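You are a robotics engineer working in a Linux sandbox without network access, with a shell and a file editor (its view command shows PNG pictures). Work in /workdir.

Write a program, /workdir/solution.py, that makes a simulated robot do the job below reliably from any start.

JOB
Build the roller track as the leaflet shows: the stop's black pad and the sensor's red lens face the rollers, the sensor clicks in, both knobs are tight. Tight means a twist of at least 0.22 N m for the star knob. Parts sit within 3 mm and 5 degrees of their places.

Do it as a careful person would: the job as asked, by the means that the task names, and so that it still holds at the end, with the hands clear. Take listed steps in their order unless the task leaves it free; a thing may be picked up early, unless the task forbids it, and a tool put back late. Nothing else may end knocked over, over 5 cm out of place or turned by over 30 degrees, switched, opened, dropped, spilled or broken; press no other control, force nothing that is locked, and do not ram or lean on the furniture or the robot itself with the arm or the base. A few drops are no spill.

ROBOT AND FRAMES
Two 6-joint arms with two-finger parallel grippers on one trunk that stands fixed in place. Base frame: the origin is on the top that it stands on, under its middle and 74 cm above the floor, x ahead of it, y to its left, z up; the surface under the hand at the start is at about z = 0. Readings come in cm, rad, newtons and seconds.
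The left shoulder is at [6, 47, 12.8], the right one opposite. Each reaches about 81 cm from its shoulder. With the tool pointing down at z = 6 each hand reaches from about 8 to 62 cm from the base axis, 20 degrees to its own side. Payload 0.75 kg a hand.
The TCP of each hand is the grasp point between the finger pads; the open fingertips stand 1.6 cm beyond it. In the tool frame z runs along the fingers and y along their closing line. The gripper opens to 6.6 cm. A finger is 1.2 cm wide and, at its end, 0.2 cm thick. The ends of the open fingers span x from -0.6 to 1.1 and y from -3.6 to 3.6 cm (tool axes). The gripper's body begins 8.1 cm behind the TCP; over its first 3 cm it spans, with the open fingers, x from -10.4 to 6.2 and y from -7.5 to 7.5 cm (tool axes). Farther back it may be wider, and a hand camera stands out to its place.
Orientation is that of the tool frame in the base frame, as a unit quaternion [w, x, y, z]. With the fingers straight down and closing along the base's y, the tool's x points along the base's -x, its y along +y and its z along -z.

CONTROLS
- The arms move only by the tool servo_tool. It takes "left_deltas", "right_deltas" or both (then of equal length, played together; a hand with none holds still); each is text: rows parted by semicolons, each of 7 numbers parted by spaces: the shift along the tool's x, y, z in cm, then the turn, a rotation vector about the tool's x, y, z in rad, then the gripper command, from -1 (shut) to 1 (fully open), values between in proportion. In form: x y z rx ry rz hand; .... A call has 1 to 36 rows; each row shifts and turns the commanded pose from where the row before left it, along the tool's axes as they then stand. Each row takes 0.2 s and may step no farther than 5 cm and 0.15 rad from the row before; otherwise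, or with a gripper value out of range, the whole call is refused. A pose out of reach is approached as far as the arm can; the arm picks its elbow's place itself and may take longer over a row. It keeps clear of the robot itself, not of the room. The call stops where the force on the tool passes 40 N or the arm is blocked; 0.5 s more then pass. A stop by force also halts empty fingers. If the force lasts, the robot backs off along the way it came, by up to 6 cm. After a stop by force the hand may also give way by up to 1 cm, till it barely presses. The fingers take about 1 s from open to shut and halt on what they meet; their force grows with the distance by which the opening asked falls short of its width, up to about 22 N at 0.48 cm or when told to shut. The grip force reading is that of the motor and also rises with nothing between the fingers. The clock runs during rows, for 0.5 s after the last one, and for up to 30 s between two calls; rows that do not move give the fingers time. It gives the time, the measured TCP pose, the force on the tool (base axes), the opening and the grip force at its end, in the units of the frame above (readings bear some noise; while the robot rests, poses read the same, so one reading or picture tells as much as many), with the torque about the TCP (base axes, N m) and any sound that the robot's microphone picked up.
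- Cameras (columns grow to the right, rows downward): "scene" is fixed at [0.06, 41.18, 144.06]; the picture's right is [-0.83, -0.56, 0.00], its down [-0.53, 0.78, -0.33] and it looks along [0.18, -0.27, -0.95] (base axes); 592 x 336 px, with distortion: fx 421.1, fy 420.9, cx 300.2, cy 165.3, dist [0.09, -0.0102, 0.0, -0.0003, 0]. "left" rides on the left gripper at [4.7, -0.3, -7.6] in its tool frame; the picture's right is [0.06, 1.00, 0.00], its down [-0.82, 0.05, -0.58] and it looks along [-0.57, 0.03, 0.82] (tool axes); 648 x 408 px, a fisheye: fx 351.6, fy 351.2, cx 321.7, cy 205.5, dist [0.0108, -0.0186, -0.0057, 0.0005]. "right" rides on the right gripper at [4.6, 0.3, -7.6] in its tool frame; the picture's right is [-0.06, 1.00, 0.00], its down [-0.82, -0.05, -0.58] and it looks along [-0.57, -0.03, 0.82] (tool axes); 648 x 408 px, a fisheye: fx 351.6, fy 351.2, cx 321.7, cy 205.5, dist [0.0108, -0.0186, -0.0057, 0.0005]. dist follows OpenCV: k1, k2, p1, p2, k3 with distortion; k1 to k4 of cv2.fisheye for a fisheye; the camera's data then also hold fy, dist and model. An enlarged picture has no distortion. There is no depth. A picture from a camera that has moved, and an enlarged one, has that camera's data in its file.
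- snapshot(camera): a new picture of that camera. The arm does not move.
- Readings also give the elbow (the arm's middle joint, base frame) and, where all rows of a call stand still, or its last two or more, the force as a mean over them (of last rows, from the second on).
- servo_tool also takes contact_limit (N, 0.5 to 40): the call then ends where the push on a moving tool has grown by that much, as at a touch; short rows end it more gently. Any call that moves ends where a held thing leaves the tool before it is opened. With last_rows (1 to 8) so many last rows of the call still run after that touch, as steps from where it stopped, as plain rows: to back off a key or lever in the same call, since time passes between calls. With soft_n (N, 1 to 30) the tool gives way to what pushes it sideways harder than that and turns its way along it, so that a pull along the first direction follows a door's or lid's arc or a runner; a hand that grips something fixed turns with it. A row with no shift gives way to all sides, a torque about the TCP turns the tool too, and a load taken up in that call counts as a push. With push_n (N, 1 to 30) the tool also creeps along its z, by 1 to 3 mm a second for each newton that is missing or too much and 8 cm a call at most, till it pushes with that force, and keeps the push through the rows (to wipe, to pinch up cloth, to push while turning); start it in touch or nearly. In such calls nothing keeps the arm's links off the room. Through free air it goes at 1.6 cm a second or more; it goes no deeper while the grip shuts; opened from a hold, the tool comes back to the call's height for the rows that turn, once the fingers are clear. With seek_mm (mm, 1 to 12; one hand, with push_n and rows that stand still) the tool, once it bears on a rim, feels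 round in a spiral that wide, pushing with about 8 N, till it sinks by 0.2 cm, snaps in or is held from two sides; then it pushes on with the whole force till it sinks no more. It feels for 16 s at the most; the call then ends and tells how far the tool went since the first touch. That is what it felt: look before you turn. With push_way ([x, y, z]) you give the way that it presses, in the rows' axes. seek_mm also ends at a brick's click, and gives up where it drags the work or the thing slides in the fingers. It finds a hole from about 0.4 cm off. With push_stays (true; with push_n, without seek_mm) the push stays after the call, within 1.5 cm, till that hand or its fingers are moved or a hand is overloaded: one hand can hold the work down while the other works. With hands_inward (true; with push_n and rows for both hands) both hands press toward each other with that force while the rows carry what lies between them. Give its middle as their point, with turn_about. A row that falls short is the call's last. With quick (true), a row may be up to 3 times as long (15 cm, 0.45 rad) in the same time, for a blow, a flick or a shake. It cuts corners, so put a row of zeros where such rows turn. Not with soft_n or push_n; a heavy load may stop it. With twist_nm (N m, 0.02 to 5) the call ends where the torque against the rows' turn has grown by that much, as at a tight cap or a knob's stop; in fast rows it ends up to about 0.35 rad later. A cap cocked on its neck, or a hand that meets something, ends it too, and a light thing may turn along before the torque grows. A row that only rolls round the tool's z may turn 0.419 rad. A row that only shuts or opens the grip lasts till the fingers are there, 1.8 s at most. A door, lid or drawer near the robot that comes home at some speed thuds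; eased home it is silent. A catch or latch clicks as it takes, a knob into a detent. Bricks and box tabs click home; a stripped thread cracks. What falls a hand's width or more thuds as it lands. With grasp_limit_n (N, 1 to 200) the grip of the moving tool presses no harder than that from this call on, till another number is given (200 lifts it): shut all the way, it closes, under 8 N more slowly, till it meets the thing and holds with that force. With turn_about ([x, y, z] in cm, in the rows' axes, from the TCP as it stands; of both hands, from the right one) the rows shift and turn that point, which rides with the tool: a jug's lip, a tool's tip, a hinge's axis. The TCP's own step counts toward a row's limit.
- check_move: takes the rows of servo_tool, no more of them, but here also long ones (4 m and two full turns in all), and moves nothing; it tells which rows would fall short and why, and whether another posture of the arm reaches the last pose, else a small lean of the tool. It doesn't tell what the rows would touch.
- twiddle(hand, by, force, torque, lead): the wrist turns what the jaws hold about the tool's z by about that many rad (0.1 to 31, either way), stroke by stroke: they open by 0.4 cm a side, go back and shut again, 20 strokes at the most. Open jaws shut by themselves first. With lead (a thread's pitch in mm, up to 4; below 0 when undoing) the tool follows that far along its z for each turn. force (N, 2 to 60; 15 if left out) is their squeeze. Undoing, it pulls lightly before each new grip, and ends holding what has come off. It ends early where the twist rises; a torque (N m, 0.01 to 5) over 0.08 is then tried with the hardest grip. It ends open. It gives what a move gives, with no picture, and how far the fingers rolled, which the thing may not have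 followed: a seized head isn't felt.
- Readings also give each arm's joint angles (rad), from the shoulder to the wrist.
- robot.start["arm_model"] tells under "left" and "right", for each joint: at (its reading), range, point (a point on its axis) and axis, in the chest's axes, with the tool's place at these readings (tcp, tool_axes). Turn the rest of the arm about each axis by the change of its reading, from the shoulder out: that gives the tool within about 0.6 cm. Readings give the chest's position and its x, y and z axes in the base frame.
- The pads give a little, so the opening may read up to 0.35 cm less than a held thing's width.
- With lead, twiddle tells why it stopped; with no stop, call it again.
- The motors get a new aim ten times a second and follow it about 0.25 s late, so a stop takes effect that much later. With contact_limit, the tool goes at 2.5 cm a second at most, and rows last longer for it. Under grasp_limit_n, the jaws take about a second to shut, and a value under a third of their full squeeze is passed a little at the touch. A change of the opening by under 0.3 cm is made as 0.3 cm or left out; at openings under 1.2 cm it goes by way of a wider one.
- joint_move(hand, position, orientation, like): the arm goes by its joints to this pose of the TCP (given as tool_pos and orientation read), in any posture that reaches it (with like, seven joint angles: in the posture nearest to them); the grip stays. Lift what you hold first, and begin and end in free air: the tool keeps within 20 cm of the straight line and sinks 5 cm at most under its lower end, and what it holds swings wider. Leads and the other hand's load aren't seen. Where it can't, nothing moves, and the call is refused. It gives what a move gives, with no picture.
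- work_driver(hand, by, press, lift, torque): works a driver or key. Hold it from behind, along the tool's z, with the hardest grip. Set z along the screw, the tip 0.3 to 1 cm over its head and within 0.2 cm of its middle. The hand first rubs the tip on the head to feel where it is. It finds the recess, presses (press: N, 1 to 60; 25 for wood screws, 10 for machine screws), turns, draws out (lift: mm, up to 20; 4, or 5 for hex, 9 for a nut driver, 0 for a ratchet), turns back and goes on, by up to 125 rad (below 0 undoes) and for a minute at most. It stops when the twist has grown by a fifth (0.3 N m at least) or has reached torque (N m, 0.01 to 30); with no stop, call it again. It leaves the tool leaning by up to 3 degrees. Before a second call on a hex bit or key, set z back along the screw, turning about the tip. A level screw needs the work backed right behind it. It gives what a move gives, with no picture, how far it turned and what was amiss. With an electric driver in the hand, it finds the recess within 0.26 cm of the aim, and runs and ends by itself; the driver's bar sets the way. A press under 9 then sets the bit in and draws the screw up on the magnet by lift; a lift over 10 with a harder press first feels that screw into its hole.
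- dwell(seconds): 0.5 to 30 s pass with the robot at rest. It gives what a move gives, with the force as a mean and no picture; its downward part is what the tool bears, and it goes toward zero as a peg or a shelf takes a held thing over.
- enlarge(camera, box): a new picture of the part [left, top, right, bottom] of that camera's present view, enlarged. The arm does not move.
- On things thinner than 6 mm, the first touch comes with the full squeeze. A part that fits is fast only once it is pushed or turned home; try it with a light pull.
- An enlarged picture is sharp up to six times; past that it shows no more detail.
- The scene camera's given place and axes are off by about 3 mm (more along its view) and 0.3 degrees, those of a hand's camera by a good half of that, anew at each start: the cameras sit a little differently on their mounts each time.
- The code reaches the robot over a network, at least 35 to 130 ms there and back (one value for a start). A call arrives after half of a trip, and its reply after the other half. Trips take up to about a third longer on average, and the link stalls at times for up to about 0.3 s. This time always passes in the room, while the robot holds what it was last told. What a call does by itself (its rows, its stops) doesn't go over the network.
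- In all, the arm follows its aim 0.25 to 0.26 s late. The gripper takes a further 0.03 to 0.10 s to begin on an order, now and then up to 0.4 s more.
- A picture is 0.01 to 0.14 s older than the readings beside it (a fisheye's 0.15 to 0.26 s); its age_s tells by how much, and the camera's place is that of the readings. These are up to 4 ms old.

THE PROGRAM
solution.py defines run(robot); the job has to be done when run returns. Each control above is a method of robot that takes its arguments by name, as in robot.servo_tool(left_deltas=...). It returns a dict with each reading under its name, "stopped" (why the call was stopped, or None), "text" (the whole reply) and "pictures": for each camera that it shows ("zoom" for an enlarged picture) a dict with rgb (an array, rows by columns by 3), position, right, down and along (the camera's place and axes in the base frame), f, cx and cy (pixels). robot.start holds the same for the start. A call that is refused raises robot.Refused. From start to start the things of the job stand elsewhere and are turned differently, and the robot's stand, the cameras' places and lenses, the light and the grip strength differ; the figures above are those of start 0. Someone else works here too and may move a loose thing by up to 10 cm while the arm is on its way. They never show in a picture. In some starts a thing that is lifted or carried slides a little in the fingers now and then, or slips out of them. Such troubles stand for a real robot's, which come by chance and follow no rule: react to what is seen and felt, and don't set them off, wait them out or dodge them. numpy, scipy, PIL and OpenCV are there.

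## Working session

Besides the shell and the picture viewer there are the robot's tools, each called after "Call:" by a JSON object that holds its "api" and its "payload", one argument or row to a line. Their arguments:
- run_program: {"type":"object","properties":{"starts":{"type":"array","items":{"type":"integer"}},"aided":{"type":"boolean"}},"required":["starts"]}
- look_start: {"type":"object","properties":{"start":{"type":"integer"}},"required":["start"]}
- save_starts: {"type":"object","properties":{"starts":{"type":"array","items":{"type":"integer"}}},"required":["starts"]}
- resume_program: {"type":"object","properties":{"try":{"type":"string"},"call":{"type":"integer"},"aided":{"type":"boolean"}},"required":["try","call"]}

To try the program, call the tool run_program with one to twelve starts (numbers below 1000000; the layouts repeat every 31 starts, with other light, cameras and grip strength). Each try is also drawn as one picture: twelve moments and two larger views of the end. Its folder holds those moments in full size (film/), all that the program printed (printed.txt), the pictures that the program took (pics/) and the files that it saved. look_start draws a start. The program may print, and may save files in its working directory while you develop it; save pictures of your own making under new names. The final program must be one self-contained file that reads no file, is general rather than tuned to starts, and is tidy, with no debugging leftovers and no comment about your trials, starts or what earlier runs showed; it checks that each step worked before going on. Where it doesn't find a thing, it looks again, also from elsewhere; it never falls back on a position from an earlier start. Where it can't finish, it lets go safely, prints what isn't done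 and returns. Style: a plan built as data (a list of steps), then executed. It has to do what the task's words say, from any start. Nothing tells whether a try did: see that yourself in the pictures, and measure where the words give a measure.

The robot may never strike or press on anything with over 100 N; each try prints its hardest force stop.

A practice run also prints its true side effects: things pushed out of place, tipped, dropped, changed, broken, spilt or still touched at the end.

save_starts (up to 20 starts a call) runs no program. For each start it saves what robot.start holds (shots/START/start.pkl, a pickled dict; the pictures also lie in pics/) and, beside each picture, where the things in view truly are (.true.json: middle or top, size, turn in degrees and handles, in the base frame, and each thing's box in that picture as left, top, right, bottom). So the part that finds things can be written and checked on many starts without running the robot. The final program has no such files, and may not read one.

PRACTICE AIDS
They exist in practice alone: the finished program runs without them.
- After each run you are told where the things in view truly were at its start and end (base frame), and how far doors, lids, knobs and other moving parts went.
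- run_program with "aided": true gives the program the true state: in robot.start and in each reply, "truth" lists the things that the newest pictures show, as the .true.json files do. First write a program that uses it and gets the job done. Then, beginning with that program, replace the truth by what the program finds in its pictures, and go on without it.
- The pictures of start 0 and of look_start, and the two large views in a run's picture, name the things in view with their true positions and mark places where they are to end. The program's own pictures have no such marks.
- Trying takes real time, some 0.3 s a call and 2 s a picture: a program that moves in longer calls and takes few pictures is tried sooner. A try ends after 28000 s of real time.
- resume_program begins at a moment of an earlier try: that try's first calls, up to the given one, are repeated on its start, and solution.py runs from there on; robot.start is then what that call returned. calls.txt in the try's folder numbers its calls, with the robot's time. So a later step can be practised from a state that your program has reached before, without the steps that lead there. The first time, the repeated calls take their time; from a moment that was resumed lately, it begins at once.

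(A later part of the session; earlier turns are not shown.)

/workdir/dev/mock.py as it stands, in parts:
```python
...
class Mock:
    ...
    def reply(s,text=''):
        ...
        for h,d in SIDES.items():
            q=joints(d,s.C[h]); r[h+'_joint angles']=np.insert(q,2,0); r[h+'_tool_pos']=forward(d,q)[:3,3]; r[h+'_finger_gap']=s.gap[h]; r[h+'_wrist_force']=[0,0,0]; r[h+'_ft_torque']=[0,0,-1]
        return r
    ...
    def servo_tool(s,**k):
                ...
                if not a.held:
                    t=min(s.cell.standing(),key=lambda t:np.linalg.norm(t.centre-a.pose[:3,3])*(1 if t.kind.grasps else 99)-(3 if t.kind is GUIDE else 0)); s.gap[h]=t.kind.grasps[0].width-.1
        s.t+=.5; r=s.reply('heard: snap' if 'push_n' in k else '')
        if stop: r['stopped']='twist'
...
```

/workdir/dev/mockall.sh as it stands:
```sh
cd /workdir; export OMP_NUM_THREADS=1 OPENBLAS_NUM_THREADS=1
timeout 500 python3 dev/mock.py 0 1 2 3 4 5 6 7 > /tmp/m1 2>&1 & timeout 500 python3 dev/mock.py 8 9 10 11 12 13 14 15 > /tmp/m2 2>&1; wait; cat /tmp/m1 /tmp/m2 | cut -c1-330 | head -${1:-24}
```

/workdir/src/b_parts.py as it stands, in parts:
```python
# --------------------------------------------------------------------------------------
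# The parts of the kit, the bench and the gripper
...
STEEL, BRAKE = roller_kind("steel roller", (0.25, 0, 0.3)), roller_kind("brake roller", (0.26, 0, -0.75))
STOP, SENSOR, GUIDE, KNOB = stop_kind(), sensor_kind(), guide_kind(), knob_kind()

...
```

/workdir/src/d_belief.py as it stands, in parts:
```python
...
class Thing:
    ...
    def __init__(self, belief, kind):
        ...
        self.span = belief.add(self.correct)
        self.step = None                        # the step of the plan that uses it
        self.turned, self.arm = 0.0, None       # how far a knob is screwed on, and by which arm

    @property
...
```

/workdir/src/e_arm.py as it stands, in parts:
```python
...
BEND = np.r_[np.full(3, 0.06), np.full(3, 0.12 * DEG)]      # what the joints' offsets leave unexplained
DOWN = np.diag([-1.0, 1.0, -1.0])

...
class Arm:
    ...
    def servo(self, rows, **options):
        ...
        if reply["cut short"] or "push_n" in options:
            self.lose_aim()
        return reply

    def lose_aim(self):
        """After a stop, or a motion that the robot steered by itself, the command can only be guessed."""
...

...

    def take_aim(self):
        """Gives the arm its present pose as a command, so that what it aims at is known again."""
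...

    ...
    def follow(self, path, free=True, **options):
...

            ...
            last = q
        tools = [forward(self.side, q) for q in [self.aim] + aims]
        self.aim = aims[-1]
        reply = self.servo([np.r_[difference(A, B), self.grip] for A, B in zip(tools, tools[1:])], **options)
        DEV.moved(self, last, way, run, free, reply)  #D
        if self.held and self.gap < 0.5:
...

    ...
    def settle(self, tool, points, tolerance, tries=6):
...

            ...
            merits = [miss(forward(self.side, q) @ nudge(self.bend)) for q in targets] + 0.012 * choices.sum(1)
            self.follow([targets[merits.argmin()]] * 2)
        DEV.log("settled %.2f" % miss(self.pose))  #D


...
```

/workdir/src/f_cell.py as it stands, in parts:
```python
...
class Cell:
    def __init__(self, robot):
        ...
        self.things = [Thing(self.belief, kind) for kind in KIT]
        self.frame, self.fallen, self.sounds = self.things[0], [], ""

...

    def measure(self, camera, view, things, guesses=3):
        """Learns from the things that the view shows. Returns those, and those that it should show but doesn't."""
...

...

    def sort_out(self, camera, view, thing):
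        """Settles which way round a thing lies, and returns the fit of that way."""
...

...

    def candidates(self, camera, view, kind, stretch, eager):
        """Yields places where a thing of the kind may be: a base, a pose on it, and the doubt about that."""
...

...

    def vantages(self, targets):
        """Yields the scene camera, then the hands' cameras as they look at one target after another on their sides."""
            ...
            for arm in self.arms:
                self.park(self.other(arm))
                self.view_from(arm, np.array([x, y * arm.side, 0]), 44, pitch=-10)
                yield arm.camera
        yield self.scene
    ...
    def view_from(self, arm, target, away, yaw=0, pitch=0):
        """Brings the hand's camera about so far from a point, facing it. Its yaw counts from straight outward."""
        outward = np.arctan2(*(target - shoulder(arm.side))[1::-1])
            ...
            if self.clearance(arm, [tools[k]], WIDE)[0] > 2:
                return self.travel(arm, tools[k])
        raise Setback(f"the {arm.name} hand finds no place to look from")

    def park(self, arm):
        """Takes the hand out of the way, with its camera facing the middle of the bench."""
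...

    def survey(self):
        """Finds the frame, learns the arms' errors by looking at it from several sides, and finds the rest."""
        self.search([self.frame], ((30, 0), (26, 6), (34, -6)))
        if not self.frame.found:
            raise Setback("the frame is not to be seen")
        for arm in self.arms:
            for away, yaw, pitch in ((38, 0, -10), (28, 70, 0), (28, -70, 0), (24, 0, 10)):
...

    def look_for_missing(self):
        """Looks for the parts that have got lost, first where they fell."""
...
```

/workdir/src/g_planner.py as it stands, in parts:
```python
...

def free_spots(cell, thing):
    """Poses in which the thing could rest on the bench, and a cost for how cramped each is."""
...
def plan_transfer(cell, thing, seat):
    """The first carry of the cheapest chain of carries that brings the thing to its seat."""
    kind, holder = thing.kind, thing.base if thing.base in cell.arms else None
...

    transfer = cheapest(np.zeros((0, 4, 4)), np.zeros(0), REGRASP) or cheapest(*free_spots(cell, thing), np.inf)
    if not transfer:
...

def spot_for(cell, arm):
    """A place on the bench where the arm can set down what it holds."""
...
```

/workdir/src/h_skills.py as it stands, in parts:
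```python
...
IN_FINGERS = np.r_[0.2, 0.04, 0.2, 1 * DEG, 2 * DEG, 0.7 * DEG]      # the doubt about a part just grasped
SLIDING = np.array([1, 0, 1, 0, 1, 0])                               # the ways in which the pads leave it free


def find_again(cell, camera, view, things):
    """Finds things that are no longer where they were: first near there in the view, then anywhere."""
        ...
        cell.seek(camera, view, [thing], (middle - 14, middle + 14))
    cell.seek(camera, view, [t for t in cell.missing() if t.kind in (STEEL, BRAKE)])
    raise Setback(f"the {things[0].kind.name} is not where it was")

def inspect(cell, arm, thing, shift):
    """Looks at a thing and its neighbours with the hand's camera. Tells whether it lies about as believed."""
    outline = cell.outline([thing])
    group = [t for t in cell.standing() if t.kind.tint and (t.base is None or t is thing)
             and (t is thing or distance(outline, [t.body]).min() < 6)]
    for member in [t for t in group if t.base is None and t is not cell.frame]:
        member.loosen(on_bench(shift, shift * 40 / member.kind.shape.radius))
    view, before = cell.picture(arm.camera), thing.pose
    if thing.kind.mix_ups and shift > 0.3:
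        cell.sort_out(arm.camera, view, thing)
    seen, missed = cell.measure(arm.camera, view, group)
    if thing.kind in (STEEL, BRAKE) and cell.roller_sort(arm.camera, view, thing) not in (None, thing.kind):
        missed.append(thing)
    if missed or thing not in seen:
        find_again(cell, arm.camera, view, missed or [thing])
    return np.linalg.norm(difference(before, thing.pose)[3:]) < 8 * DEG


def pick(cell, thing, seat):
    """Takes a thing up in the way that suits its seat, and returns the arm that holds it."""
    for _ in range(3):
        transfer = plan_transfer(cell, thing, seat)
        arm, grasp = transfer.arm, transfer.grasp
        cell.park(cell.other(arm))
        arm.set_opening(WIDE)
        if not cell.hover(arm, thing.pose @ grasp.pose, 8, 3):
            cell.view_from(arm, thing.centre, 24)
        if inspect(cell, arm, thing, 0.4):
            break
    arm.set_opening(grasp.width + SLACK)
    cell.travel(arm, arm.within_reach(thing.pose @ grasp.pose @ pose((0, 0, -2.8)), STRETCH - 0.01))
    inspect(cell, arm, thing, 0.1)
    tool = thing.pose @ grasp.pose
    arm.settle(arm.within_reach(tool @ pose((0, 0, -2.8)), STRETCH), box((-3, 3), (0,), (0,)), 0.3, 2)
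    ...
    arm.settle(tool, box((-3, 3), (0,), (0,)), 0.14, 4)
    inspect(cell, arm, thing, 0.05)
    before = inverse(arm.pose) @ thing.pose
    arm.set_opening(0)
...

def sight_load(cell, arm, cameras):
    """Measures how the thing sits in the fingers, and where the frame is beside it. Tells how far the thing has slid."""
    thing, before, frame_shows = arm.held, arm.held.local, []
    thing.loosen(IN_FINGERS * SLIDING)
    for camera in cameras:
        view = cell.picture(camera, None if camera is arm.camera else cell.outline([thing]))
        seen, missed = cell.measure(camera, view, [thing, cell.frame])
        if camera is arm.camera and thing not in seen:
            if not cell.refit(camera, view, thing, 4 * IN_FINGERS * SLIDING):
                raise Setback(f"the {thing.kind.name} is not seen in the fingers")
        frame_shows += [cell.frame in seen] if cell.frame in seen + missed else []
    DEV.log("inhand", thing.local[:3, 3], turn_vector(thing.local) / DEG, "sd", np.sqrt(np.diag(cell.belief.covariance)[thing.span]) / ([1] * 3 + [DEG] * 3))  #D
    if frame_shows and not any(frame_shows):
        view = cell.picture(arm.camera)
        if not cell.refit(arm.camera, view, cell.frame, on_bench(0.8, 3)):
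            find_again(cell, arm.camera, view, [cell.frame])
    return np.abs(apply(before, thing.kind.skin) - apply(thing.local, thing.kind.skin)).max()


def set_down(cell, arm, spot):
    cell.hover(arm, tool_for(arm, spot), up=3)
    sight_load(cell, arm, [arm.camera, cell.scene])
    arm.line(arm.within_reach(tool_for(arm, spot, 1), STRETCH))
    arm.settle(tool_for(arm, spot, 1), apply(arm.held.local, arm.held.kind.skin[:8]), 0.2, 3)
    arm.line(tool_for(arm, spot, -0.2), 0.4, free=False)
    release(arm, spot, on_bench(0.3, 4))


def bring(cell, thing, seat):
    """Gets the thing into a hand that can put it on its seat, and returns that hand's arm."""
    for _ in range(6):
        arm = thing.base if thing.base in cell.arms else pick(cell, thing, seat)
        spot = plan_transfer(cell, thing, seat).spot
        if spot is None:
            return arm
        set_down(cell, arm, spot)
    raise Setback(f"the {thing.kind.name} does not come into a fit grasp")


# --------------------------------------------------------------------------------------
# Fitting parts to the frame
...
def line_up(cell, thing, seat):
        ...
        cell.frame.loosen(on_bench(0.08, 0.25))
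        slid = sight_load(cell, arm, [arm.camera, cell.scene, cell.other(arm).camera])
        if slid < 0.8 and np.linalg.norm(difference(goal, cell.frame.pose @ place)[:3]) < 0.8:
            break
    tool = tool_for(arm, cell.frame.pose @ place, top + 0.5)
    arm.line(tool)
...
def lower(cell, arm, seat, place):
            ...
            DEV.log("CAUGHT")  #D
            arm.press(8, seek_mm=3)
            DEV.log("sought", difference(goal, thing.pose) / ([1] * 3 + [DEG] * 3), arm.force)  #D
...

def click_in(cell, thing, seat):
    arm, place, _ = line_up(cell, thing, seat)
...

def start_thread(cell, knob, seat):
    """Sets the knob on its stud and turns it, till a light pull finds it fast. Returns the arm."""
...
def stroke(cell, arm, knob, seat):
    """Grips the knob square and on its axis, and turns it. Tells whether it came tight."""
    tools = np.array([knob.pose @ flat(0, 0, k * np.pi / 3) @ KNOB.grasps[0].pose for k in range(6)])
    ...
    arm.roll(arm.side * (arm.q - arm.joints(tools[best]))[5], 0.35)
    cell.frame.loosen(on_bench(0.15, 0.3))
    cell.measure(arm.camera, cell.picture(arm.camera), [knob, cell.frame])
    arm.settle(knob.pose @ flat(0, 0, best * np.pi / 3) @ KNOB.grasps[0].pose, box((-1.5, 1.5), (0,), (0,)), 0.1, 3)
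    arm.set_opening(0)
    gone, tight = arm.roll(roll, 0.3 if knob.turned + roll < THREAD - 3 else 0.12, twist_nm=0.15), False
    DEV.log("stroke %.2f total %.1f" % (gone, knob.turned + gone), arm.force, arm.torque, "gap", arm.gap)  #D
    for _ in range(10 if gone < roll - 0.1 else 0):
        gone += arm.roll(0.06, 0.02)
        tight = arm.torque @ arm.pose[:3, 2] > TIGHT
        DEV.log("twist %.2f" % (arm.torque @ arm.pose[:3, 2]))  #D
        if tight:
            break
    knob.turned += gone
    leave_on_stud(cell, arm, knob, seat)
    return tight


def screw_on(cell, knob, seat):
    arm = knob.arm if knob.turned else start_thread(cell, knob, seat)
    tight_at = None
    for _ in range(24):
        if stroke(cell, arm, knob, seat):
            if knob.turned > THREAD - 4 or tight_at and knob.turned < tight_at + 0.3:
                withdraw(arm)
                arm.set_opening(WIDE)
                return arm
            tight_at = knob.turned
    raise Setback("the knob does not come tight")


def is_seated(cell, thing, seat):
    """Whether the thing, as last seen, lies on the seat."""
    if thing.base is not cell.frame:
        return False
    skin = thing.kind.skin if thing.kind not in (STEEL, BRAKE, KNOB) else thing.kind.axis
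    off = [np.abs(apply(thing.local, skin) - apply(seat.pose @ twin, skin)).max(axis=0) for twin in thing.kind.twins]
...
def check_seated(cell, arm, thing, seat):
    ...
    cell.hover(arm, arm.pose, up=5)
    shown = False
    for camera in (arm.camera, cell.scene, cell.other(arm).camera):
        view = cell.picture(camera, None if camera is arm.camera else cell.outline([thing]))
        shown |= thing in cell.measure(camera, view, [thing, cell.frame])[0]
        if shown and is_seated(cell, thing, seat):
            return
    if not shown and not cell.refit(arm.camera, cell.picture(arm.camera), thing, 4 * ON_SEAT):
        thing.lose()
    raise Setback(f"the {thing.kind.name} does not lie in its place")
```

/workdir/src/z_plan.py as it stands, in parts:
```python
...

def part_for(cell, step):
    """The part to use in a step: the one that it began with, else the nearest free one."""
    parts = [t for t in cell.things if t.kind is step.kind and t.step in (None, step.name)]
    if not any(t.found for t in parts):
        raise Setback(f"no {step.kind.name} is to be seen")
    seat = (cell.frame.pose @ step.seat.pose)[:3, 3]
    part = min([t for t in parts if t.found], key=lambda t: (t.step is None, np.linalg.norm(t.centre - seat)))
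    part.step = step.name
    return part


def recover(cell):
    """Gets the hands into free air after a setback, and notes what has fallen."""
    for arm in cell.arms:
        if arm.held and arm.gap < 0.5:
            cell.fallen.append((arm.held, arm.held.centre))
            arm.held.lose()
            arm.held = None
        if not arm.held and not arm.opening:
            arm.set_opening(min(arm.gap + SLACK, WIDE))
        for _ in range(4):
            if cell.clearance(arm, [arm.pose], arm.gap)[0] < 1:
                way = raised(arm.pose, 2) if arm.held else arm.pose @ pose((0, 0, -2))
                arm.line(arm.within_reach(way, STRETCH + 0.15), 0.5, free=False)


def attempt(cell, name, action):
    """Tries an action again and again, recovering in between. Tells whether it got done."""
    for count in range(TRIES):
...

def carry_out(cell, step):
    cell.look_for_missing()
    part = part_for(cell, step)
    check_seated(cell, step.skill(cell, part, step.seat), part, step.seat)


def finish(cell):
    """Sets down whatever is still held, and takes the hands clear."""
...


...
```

```bash
cd /workdir && python3 - <<'E'
exec(open('dev/sub.py').read())
# ---------------- belief
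sub('src/d_belief.py','''        self.step = None                        # the step of the plan that uses it
        self.turned, self.arm = 0.0, None       # how far a knob is screwed on, and by which arm
''','''        self.last = None                        # where it was when it got lost
        self.fitted, self.tries = False, 0
        self.turned, self.arm = 0.0, None       # how far a knob is screwed on, and by which arm
''')
# ---------------- arm
cut('src/e_arm.py','    def lose_aim','    def take_aim','''    def command(self, aims, **options):
        """Commands the read joint angles, one row for each set."""
        tools = [forward(self.side, q) for q in [self.aim] + aims]
        reply = self.servo([np.r_[difference(A, B), self.grip] for A, B in zip(tools, tools[1:])], **options)
        if not reply["cut short"]:
            self.aim = aims[-1]
        return reply

    def feel_for_hole(self, force, width):
        """Pushes straight down and feels round in a spiral so many mm wide."""
        way = (-self.pose[2, :3]).round(4).tolist()
        self.servo([np.r_[np.zeros(6), self.grip]] * 2, push_n=force, push_way=way, seek_mm=width)

    def bear_down(self, force):
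        """Adds about so much to the fingertips' push, allowing for the joints' give so that it goes straight down."""
        push = -force * self.pose[2, :3]
        give = jacobian(self.side, self.read).T @ np.r_[push, np.cross((0, 0, TIP), push)] / STIFFNESS
        return self.command([self.aim + share * give for share in (0.5, 1, 1)])

''')
sub('src/e_arm.py','''            self.lose_aim()
        return reply
''','''            # After a stop, or a motion that the robot steered by itself, the command can only be guessed.
            self.aim, self.aim_known = self.read + self.sag, False
        return reply
''','''        tools = [forward(self.side, q) for q in [self.aim] + aims]
        self.aim = aims[-1]
        reply = self.servo([np.r_[difference(A, B), self.grip] for A, B in zip(tools, tools[1:])], **options)
        DEV.moved''','''        reply = self.command(aims, **options)
        DEV.moved''',
'''DOWN = np.diag''','''STIFFNESS = 100.0 * np.array([80, 330, 200, 33, 100, 8])    # of the joints, in N cm for each rad
DOWN = np.diag''',
'''            self.follow([targets[merits.argmin()]] * 2)
''','''            target = targets[merits.argmin()]
            self.follow(list(np.linspace(self.q, target, int(np.abs(target - self.q).sum() / 0.08) + 2)[1:]) + [target])
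''')
# ---------------- cell
cut('src/f_cell.py','    def measure','    def sort_out','''    def measure(self, camera, view, things, strays=()):
        """Learns from the things that the view shows. Returns those, and those that are clearly gone.

        `strays` pairs things with how far they may have been moved; that is believed where it fits clearly better.
        """
        fit, slopes = self.fit(camera, view, things)
        fit.solve()
        for thing, spread in strays:
            k, covariance = things.index(thing), self.belief.covariance.copy()
            thing.loosen(spread)
            wide = self.fit(camera, view, things)[0].solve(8)
            if wide.match[k] > max(fit.match[k] + 0.05, 0.6) and wide.score > fit.score + 3:
                DEV.log("STRAY", thing.kind.name, "%.2f -> %.2f, %.1f -> %.1f" % (fit.match[k], wide.match[k], fit.score, wide.score))  #D
                fit = wide
            else:
                self.belief.covariance = covariance
        DEV.fitted(self, camera, things, fit)  #D
        seen = [t for t, match, shown in zip(things, fit.match, fit.shown) if shown > 5 and match >= 0.5]
        gone = [t for t, match, shown in zip(things, fit.match, fit.shown) if shown > 40 and match < 0.3]
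        if 0 < len(seen) < (fit.shown > 5).sum():
            fit, slopes = self.fit(camera, view, seen)
            fit.solve(8)
        if seen:
            self.belief.absorb(fit, slopes)
        return seen, gone

''')
cut('src/f_cell.py','    def candidates','    def vantages','''    def candidates(self, camera, view, kind, stretch, tumbled):
        """Yields places where a thing of the kind may be: a base, a pose on it, and the doubt about that."""
        if kind in ROLLERS:
            for cradle, bed in itertools.product([t for t in self.standing() if t.kind is CRADLE], CRADLE_BEDS):
                yield cradle, bed, np.r_[0.08, 0.3, 0.03, 0.003, 0, 0.008]
            if not tumbled:
                return
        rests = [raised(rest, height) for rest in kind.rests for height in (0, 1.5, 3, 4.5)] if tumbled else kind.rests[:1]
        sweep = Sweep(view, camera.pose, *(stretch or STRETCHES.get(kind, ANYWHERE)), self.blockers(camera))
        for merit, place in sweep.best(kind, [flat(0, 0, yaw * DEG) @ rest for rest in rests for yaw in kind.yaws], 4):
            DEV.log("sweep", camera.name, kind.name, "%.2f" % merit, place[:3, 3])  #D
            if merit > (0.2 if not kind.tint else 0.4 if tumbled else 0.5):
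                spread = on_bench(0.8, min(40 / kind.shape.radius, 12))
                yield None, place, spread + np.r_[0, 0, 0.8, 6 * DEG, 6 * DEG, 0] * tumbled

    def seek(self, camera, view, things, stretch=None, eager=False):
        """Looks in a view for things whose places are unknown, and makes sure of each in an enlarged picture.

        An eager look asks for less, and allows for parts that have fallen.
        """
        zoom = None
        for kind in dict.fromkeys(t.kind for t in things):
            wanted = [t for t in things if t.kind is kind and not t.found]
            for base, place, spread in self.candidates(camera, view, kind, stretch, eager and bool(kind.grasps)) if wanted else ():
                thing, others = wanted[0], self.obstacles()
                thing.put(place, spread, base)
                if kind.tint:
                    outline = self.outline([base or thing])
                    shown = self.in_sight(camera, view, outline, [base, thing] + [t for t in self.things if base and t.base is base])
                    if (distance(apply(thing.pose, kind.core), others).min() < -0.5 * eager or shown.mean() < 0.55 - 0.2 * eager
                            or kind in ROLLERS and self.roller_sort(camera, view, thing) is not kind):
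                        thing.lose()
                        continue
                    if not (zoom and camera.shows(zoom, outline, 12).all()):
                        zoom = self.picture(camera, outline)
                fit = self.sort_out(camera, zoom if kind.tint else view, thing)
                if (fit.match[0] > 0.72 - 0.1 * eager and fit.shown[0] > 12 and self.measure(camera, fit.view, [thing])[0]
                        and (not kind.tint or distance(apply(thing.pose, kind.core), others).min() > -0.2)):
                    thing.last = thing.centre if eager and kind.grasps else None
                    wanted.remove(thing)
                    if not wanted:
                        break
                else:
                    DEV.fitted(self, camera, [thing], fit, "no")  #D
                    thing.lose()

''')
cut('src/f_cell.py','    def look_for_missing',None,'''    def miss(self, thing):
        """Notes that a thing is no longer where it was."""
        for lost in [t for t in self.things if t.found and t.base is thing and thing is not self.frame] + [thing]:
            lost.last, lost.turned = lost.centre, 0.0
            lost.lose()

    def look_around(self, thing):
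        """Looks for a thing near where it was last, from one side after another, till two views agree on it."""
        place, sightings = thing.last, 0
        for arm in sorted(self.arms, key=lambda a: np.linalg.norm(shoulder(a.side) - place)):
            self.park(self.other(arm))
            arm.set_opening(WIDE)
            for away, yaw, pitch in ((32, 0, -10), (26, 70, 10), (26, -70, 10)):
                if self.view_from(arm, thing.centre if thing.found else place * (1, 1, 0), away, yaw, pitch):
                    view = self.picture(arm.camera)
                    if not thing.found:
                        self.seek(arm.camera, view, [thing], (place[:2] - 18, place[:2] + 18), eager=True)
                        sightings = int(thing.found)
                    elif self.in_sight(arm.camera, view, self.outline([thing]), [thing]).mean() > 0.4:
                        sightings += 1
                        if self.sort_out(arm.camera, view, thing).match[0] < 0.6 or not self.measure(arm.camera, view, [thing])[0]:
                            thing.lose()
                        elif sightings > 1:
                            return

    def look_for_lost(self):
        """Looks for what has got lost, or has been glimpsed only once: first near there, then everywhere."""
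        for thing in [t for t in self.things if t.last is not None]:
            self.look_around(thing)
            if not thing.found:
                self.search([thing])
                if thing.found and thing.last is not None:
                    self.look_around(thing)
            thing.last = None
''')
sub('src/f_cell.py','self.frame, self.fallen, self.sounds = self.things[0], [], ""','self.frame, self.sounds = self.things[0], ""',
'''        """Brings the hand's camera about so far from a point, facing it. Its yaw counts from straight outward."""''',
'''        """Brings the hand's camera about so far from a point, facing it, and tells whether there was room.

        Its yaw counts from straight outward.
        """''',
'''                return self.travel(arm, tools[k])
        raise Setback(f"the {arm.name} hand finds no place to look from")
''','''                self.travel(arm, tools[k])
                return True
        return False
''')
sub('src/b_parts.py','''STOP, SENSOR, GUIDE, KNOB = ''','''ROLLERS = (STEEL, BRAKE)
STOP, SENSOR, GUIDE, KNOB = ''')
sub('src/d_belief.py','in (STEEL, BRAKE)','in ROLLERS')
# ---------------- planner
cut('src/g_planner.py','def spot_for',None,'''def way_down(cell, arm):
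    """A pose of the tool, leaning as it does now, that has what it holds just over a free part of the bench."""
    thing, others = arm.held, cell.obstacles()[1:] + [(BENCH_FRONT, pose())]
    points = np.vstack([apply(thing.local, thing.kind.shape.corners), hand_balls(arm.gap + SLACK)[0]])
    level = shifted(arm.pose, -thing.centre)
    level = raised(level, 0.15 - apply(level, points)[:, 2].min())
    tools = np.array([flat(*place[:2], yaw * DEG) @ level for place in free_places(others, 3) for yaw in range(0, 360, 30)])
    room = distance(apply(tools @ thing.local, thing.kind.skin[:30]), others, 5).min(axis=1)
    costs = np.where(room > 1, arm.strain(tools) + 20 / np.maximum(room, 1), np.inf)
    for k in np.argsort(costs)[:min(np.isfinite(costs).sum(), 300)]:
        if cell.clearance(arm, [raised(tools[k], 1.2)], arm.gap + SLACK)[0] > 0.08:
            return tools[k]
    raise Setback(f"there is no place to set down the {thing.kind.name}")
''')
cut('src/g_planner.py','def free_spots','    yaws =','''def free_places(bodies, apart):
    """Points on the bench, so far apart, that have room around them."""
    places, chosen = box(np.arange(11, 62, 1.0), np.arange(-48, 49, 1.0), (0.6,)), []
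    room = distance(places, bodies)
    while room.max() > 3.2:
        chosen.append(places[room.argmax()] * (1, 1, 0))
        room[np.linalg.norm(places - chosen[-1], axis=1) < apart] = 0
    return chosen


def free_spots(cell, thing):
    """Poses in which the thing could rest on the bench, and a cost for how cramped each is."""
    kind, others = thing.kind, cell.obstacles([thing])[1:] + [(BENCH_FRONT, pose())]
    chosen = free_places(others, 4 if kind.shape.radius < 5 else 2)
''')
# ---------------- skills
cut('src/h_skills.py','def find_again','def pick','''def inspect(cell, arm, thing, shift):
    """Looks at a thing and its neighbours with the hand's camera, and tells how far it lies from where it was thought."""
    outline = cell.outline([thing])
    group = [t for t in cell.standing() if t.kind.tint and (t.base is None or t is thing)
             and (t is thing or distance(outline, [t.body]).min() < 6)]
    for member in [t for t in group if t.base is None and t is not cell.frame]:
        member.loosen(on_bench(shift, shift * 40 / member.kind.shape.radius))
    view, first = cell.picture(arm.camera), shift > 0.3
    if thing.kind.mix_ups and first:
        cell.sort_out(arm.camera, view, thing)
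    seen, gone = cell.measure(arm.camera, view, group, [(thing, on_bench(1.5, 10))] if thing.base is None else [])
    if thing not in seen or first and thing.kind in ROLLERS and cell.roller_sort(arm.camera, view, thing) not in (None, thing.kind):
        gone.append(thing)
    for lost in [t for t in gone if t is not cell.frame]:
        if lost.found:
            cell.miss(lost)
    if not all(t.found for t in group):
        raise Setback(f"the {gone[-1].kind.name} is not where it was")
    return np.linalg.norm(cell.outline([thing]) - outline, axis=1).max()


''')
sub('src/h_skills.py','''        if inspect(cell, arm, thing, 0.4):
            break
''','''        if inspect(cell, arm, thing, 0.4) < 1:
            break
''','''    inspect(cell, arm, thing, 0.1)
    tool''','''    if inspect(cell, arm, thing, 0.1) > 1:
        raise Setback(f"the {thing.kind.name} has been moved")
    tool''','''    inspect(cell, arm, thing, 0.05)
''','''    if inspect(cell, arm, thing, 0.05) > 0.7:
        raise Setback(f"the {thing.kind.name} has been moved")
''')
cut('src/h_skills.py','def sight_load','# ----------------------------------------------------------------------------------'
,'''def sight_load(cell, arm, cameras):
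    """Measures how the thing sits in the fingers and where the frame is beside it. Tells whether the frame showed."""
    thing, shown = arm.held, []
    thing.loosen(IN_FINGERS * SLIDING)
    for camera in cameras:
        view = cell.picture(camera, None if camera is arm.camera else cell.outline([thing]))
        shown += cell.measure(camera, view, [thing, cell.frame], [(thing, SLIPPED), (cell.frame, on_bench(1.2, 3))])[0]
    DEV.log("inhand", thing.local[:3, 3], turn_vector(thing.local) / DEG, "sd", np.sqrt(np.diag(cell.belief.covariance)[thing.span]) / ([1] * 3 + [DEG] * 3))  #D
    if thing not in shown:
        put_aside(cell, arm)
        raise Setback(f"the {thing.kind.name} is not seen in the fingers")
    return cell.frame in shown


def set_down(cell, arm, spot):
    cell.hover(arm, tool_for(arm, spot), up=3)
    sight_load(cell, arm, [arm.camera, cell.scene])
    arm.line(arm.within_reach(tool_for(arm, spot, 1), STRETCH))
    arm.settle(tool_for(arm, spot, 1), apply(arm.held.local, arm.held.kind.skin[:8]), 0.2, 3)
    arm.line(tool_for(arm, spot, -0.2), 0.4, free=False)
    release(arm, spot, on_bench(0.3, 4))


def put_aside(cell, arm):
    """Lays what the hand holds on the bench, however it sits in the fingers; it has to be looked for afterwards."""
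    thing, tool = arm.held, way_down(cell, arm)
    cell.travel(arm, raised(tool, 1.2))
    arm.line(tool, 0.2, free=False)
    release(arm, thing.pose, on_bench(1, 10))
    cell.miss(thing)


def bring(cell, thing, seat):
    """Gets the thing into a hand that can put it on its seat, and returns that hand's arm."""
    for _ in range(6):
        arm = thing.base if thing.base in cell.arms else pick(cell, thing, seat)
        transfer = plan_transfer(cell, thing, seat)
        if not transfer:
            put_aside(cell, arm)
            break
        if transfer.spot is None:
            return arm
        set_down(cell, arm, transfer.spot)
    raise Setback(f"the {thing.kind.name} does not come into a fit grasp")


''')
sub('src/h_skills.py','''        transfer = plan_transfer(cell, thing, seat)
        arm, grasp''','''        transfer = plan_transfer(cell, thing, seat)
        if not transfer:
            raise Setback(f"no way is seen to bring the {thing.kind.name} to its place")
        arm, grasp''',
'''# the ways in which the pads leave it free
''','''# the ways in which the pads leave it free
SLIPPED = np.r_[0.9, 0, 0.9, 0, 10 * DEG, 0]                         # how far it may have gone in them
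''',
'''        slid = sight_load(cell, arm, [arm.camera, cell.scene, cell.other(arm).camera])
        if slid < 0.8 and np.linalg.norm(difference(goal, cell.frame.pose @ place)[:3]) < 0.8:
            break
''','''        before = tool_for(arm, goal)
        if not sight_load(cell, arm, [arm.camera, cell.scene, cell.other(arm).camera]):
            cell.miss(cell.frame)
            raise Setback("the frame is not where it was")
        way = difference(before, tool_for(arm, cell.frame.pose @ place))
        if np.linalg.norm(way[:3]) < 0.8 and np.linalg.norm(way[3:]) < 4 * DEG:
            break
''','arm.press(8, seek_mm=3)','arm.feel_for_hole(8, 3)')
cut('src/g_planner.py','    transfer = cheapest(np.zeros','def way_down','''    return cheapest(np.zeros((0, 4, 4)), np.zeros(0), REGRASP) or cheapest(*free_spots(cell, thing), np.inf)


''')
sub('src/g_planner.py','to its seat."""','to its seat, if there is one."""')
cut('src/h_skills.py','def click_in','def start_thread','''def over_top(cell, arm, thing):
    """The handiest pose of the tool that has the shut fingertips on the middle of the thing's top."""
    top = apply(thing.pose, (0, 0, thing.kind.shape.corners[:, 2].max()))
    leans = [turn(lean * DEG) for lean in box(range(-20, 21, 10), range(-20, 21, 10), (0,))]
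    tools = np.array([pose(top, lean @ rot_z(yaw * DEG) @ DOWN) for lean in leans for yaw in range(0, 360, 30)])
    tools = tools @ pose((-0.42, 0, -TIP))
    costs = np.maximum(arm.strain(tools), arm.strain(raised(tools, 1.5))) + 30 * (1 + tools[:, 2, 2])
    return tools[np.where(cell.clearance(arm, tools, 0, [thing]) > 0.08, costs, np.inf).argmin()]


def click_in(cell, thing, seat):
    """Stands the part in its socket, then pushes on its top, harder and harder, till it is heard to click."""
    if not is_seated(cell, thing, seat) or thing.tries % 2:
        cell.sounds, thing.arm = "", lay_in(cell, thing, seat)
        check_seated(cell, thing.arm, thing, seat)
    arm = thing.arm
    if not clicked(cell):
        arm.set_opening(0)
        grasp = inverse(thing.pose) @ over_top(cell, arm, thing)
        cell.hover(arm, thing.pose @ grasp, up=1.5)
        cell.measure(arm.camera, cell.picture(arm.camera), [thing, cell.frame])
        arm.line(raised(thing.pose @ grasp, 0.5))
        arm.settle(raised(thing.pose @ grasp, 0.5), np.array([(0.42, 0, TIP)]), 0.12, 4)
        arm.line(thing.pose @ grasp, 0.3, free=False)
        for _ in range(12):
            if clicked(cell) or arm.force[2] > 32 or arm.bear_down(3.5)["cut short"]:
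                break
            DEV.log("pressed", (arm.pose - thing.pose @ grasp)[:3, 3], arm.force)  #D
        arm.line(arm.within_reach(raised(thing.pose @ grasp, 1.5), STRETCH), 0.4, free=False)
        arm.set_opening(WIDE)
    if not clicked(cell):
        raise Setback(f"the {thing.kind.name} does not click in")
    return arm


def clicked(cell):
    return "snap" in cell.sounds or "click" in cell.sounds


''')
cut('src/h_skills.py','    cell.frame.loosen(on_bench(0.15, 0.3))','def is_seated','''    cell.frame.loosen(on_bench(0.15, 0.3))
    seen, _ = cell.measure(arm.camera, cell.picture(arm.camera), [knob, cell.frame], [(knob, np.r_[0, 0, 0.3, 0, 0, 15 * DEG])])
    if knob in seen:
        arm.settle(knob.pose @ flat(0, 0, best * np.pi / 3) @ KNOB.grasps[0].pose, box((-1.5, 1.5), (0,), (0,)), 0.1, 3)
    arm.set_opening(0)
    if arm.gap < 2.5:
        cell.miss(knob)
        raise Setback("the knob is not on its stud")
    gone, twist = arm.roll(roll, 0.3 if knob.turned + roll < THREAD - 3 else 0.12, twist_nm=0.15), 0.0
    DEV.log("stroke %.2f total %.1f" % (gone, knob.turned + gone), arm.force, arm.torque, "gap", arm.gap)  #D
    for _ in range(10 if gone < roll - 0.1 else 0):
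        gone += arm.roll(0.05, 0.02)
        twist = max(twist, -arm.torque @ arm.pose[:3, 2])
        DEV.log("twist %.2f" % (-arm.torque @ arm.pose[:3, 2]))  #D
        if twist > TIGHT:
            break
    knob.turned += gone
    leave_on_stud(cell, arm, knob, seat)
    return gone, twist


def screw_on(cell, knob, seat):
    """Turns the knob till it is tight; short of the thread's length, only a second stall at the same place counts."""
    arm, stalled = knob.arm if knob.turned else start_thread(cell, knob, seat), False
    for _ in range(24):
        gone, twist = stroke(cell, arm, knob, seat)
        if twist > TIGHT and knob.turned > THREAD - 4 or stalled and gone < 0.7 and twist > TIGHT - 0.08:
            withdraw(arm)
            arm.set_opening(WIDE)
            return arm
        stalled = twist > TIGHT - 0.08
    raise Setback("the knob does not come tight")


''')
sub('src/h_skills.py','and turns it. Tells whether it came tight.','and turns it. Returns how far, and the twist if it stalled.',
'not in (STEEL, BRAKE, KNOB)','not in (*ROLLERS, KNOB)')
cut('src/h_skills.py','    shown = False\n    for camera in (arm.camera, cell.scene',None,'''    shown = False
    for camera in (arm.camera, cell.scene, cell.other(arm).camera):
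        view = cell.picture(camera, None if camera is arm.camera else cell.outline([thing]))
        shown |= thing in cell.measure(camera, view, [thing, cell.frame], [(thing, 4 * ON_SEAT)])[0]
        if shown and is_seated(cell, thing, seat):
            return
    if not shown:
        cell.miss(thing)
    raise Setback(f"the {thing.kind.name} does not lie in its place")
''')
# ---------------- plan
cut('src/z_plan.py','def part_for','def attempt','''def part_for(cell, step):
    """The part to use in a step: the one in a hand or on the frame, else the nearest that has not given trouble."""
    parts = [t for t in cell.things if t.kind is step.kind and not t.fitted]
    if not any(t.found for t in parts):
        cell.search(parts)
        cell.look_for_lost()
    if not any(t.found for t in parts):
        raise Setback(f"no {step.kind.name} is to be seen")
    seat = (cell.frame.pose @ step.seat.pose)[:3, 3]
    return min([t for t in parts if t.found],
               key=lambda t: (t.base not in cell.arms + [cell.frame], t.tries // 3, np.linalg.norm(t.centre - seat)))


def recover(cell):
    """Gets the hands into free air after a setback, and notes what has fallen."""
    for arm in cell.arms:
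        if arm.held and arm.gap < 0.5:
            cell.miss(arm.held)
            arm.held = None
        if not arm.held and not arm.opening:
            arm.set_opening(min(arm.gap + SLACK, WIDE))
        for _ in range(4):
            if cell.clearance(arm, [arm.pose], arm.gap)[0] < 1:
                way = raised(arm.pose, 2) if arm.held else arm.pose @ pose((0, 0, -2))
                arm.line(arm.within_reach(way, STRETCH + 0.15), 0.5, free=False)


''')
cut('src/z_plan.py','def carry_out','def run','''def carry_out(cell, step):
    cell.look_for_lost()
    if not cell.frame.found:
        cell.miss_frame_placeholder()
    part = part_for(cell, step)
    part.tries += 1
    check_seated(cell, step.skill(cell, part, step.seat), part, step.seat)
    part.fitted = True


def finish(cell):
    """Sets down whatever is still held, and takes the hands clear."""
    for arm in cell.arms:
        if arm.held:
            put_aside(cell, arm)
    for arm in cell.arms:
        cell.park(arm)


''')
sub('src/z_plan.py','''    if not cell.frame.found:
        cell.miss_frame_placeholder()
''','''    cell.find_frame()
''')
sub('src/f_cell.py','''    def survey(self):
        """Finds the frame, learns the arms' errors by looking at it from several sides, and finds the rest."""
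        self.search([self.frame], ((30, 0), (26, 6), (34, -6)))
        if not self.frame.found:
            raise Setback("the frame is not to be seen")
''','''    def find_frame(self):
        if not self.frame.found:
            self.search([self.frame], ((30, 0), (26, 6), (34, -6)))
        if not self.frame.found:
            raise Setback("the frame is not to be seen")

    def survey(self):
        """Finds the frame, learns the arms' errors by looking at it from several sides, and finds the rest."""
        self.find_frame()
''','''            self.park(self.other(arm))
            arm.set_opening(WIDE)
            for away''','''            self.park(self.other(arm))
            arm.set_opening(0 if arm.held else WIDE)
            for away''')
s=open('dev/mock.py').read()
s=s.replace("'heard: snap' if 'push_n' in k else ''","'heard: snap' if len(rows)==3 else ''").replace("r[h+'_ft_torque']=[0,0,-1]","r[h+'_ft_torque']=[0,0,1]").replace("s.gap[h]=t.kind.grasps[0].width-.1","s.gap[h]=t.kind.grasps[0].width-.1 if np.linalg.norm(t.centre-a.pose[:3,3])<6 and a.pose[2,3]<7.7 else 0").replace("-(3 if t.kind is GUIDE else 0)","-(3 if t.kind is GUIDE and not t.fitted else 0)")
open('dev/mock.py','w').write(s)
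E
bash dev/mockall.sh 40
```

```text
Traceback (most recent call last):
  File "/workdir/src/f_cell.py", line 157, in seek
    for base, place, spread in self.candidates(camera, view, kind, stretch, eager and bool(kind.grasps)) if wanted else ():
                               ^^^^^^^^^^^^^^^^^^^^^^^^^^^^^^^^^^^^^^^^^^^^^^^^^^^^^^^^^^^^^^^^^^^^^^^^^^^^^^^^^^^^^^^^^^^
  File "/workdir/src/f_cell.py", line 143, in candidates
    for merit, place in sweep.best(kind, [flat(0, 0, yaw * DEG) @ rest for rest in rests for yaw in kind.yaws], 4):
                        ~~~~~~~~~~^^^^^^^^^^^^^^^^^^^^^^^^^^^^^^^^^^^^^^^^^^^^^^^^^^^^^^^^^^^^^^^^^^^^^^^^^^^^^^^^
  File "/workdir/src/c_vision.py", line 263, in best
    slopes = self.view.slopes(max(1.0, pitch * self.view.focus[0] / np.linalg.norm(self.middle - self.eye)))
             ^^^^^^^^^^^^^^^^
AttributeError: 'NoneType' object has no attribute 'slopes'
Traceback (most recent call last):
  File "/workdir/src/f_cell.py", line 157, in seek
    for base, place, spread in self.candidates(camera, view, kind, stretch, eager and bool(kind.grasps)) if wanted else ():
                               ^^^^^^^^^^^^^^^^^^^^^^^^^^^^^^^^^^^^^^^^^^^^^^^^^^^^^^^^^^^^^^^^^^^^^^^^^^^^^^^^^^^^^^^^^^^
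  File "/workdir/src/f_cell.py", line 143, in candidates
    for merit, place in sweep.best(kind, [flat(0, 0, yaw * DEG) @ rest for rest in rests for yaw in kind.yaws], 4):
                        ~~~~~~~~~~^^^^^^^^^^^^^^^^^^^^^^^^^^^^^^^^^^^^^^^^^^^^^^^^^^^^^^^^^^^^^^^^^^^^^^^^^^^^^^^^
  File "/workdir/src/c_vision.py", line 263, in best
    slopes = self.view.slopes(max(1.0, pitch * self.view.focus[0] / np.linalg.norm(self.middle - self.eye)))
             ^^^^^^^^^^^^^^^^
AttributeError: 'NoneType' object has no attribute 'slopes'
Traceback (most recent call last):
  File "/workdir/src/f_cell.py", line 157, in seek
    for base, place, spread in self.candidates(camera, view, kind, stretch, eager and bool(kind.grasps)) if wanted else ():
                               ^^^^^^^^^^^^^^^^^^^^^^^^^^^^^^^^^^^^^^^^^^^^^^^^^^^^^^^^^^^^^^^^^^^^^^^^^^^^^^^^^^^^^^^^^^^
  File "/workdir/src/f_cell.py", line 143, in candidates
    for merit, place in sweep.best(kind, [flat(0, 0, yaw * DEG) @ rest for rest in rests for yaw in kind.yaws], 4):
                        ~~~~~~~~~~^^^^^^^^^^^^^^^^^^^^^^^^^^^^^^^^^^^^^^^^^^^^^^^^^^^^^^^^^^^^^^^^^^^^^^^^^^^^^^^^
  File "/workdir/src/c_vision.py", line 263, in best
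    slopes = self.view.slopes(max(1.0, pitch * self.view.focus[0] / np.linalg.norm(self.middle - self.eye)))
             ^^^^^^^^^^^^^^^^
AttributeError: 'NoneType' object has no attribute 'slopes'
Traceback (most recent call last):
  File "/workdir/src/f_cell.py", line 157, in seek
    for base, place, spread in self.candidates(camera, view, kind, stretch, eager and bool(kind.grasps)) if wanted else ():
                               ^^^^^^^^^^^^^^^^^^^^^^^^^^^^^^^^^^^^^^^^^^^^^^^^^^^^^^^^^^^^^^^^^^^^^^^^^^^^^^^^^^^^^^^^^^^
  File "/workdir/src/f_cell.py", line 143, in candidates
    for merit, place in sweep.best(kind, [flat(0, 0, yaw * DEG) @ rest for rest in rests for yaw in kind.yaws], 4):
                        ~~~~~~~~~~^^^^^^^^^^^^^^^^^^^^^^^^^^^^^^^^^^^^^^^^^^^^^^^^^^^^^^^^^^^^^^^^^^^^^^^^^^^^^^^^
```

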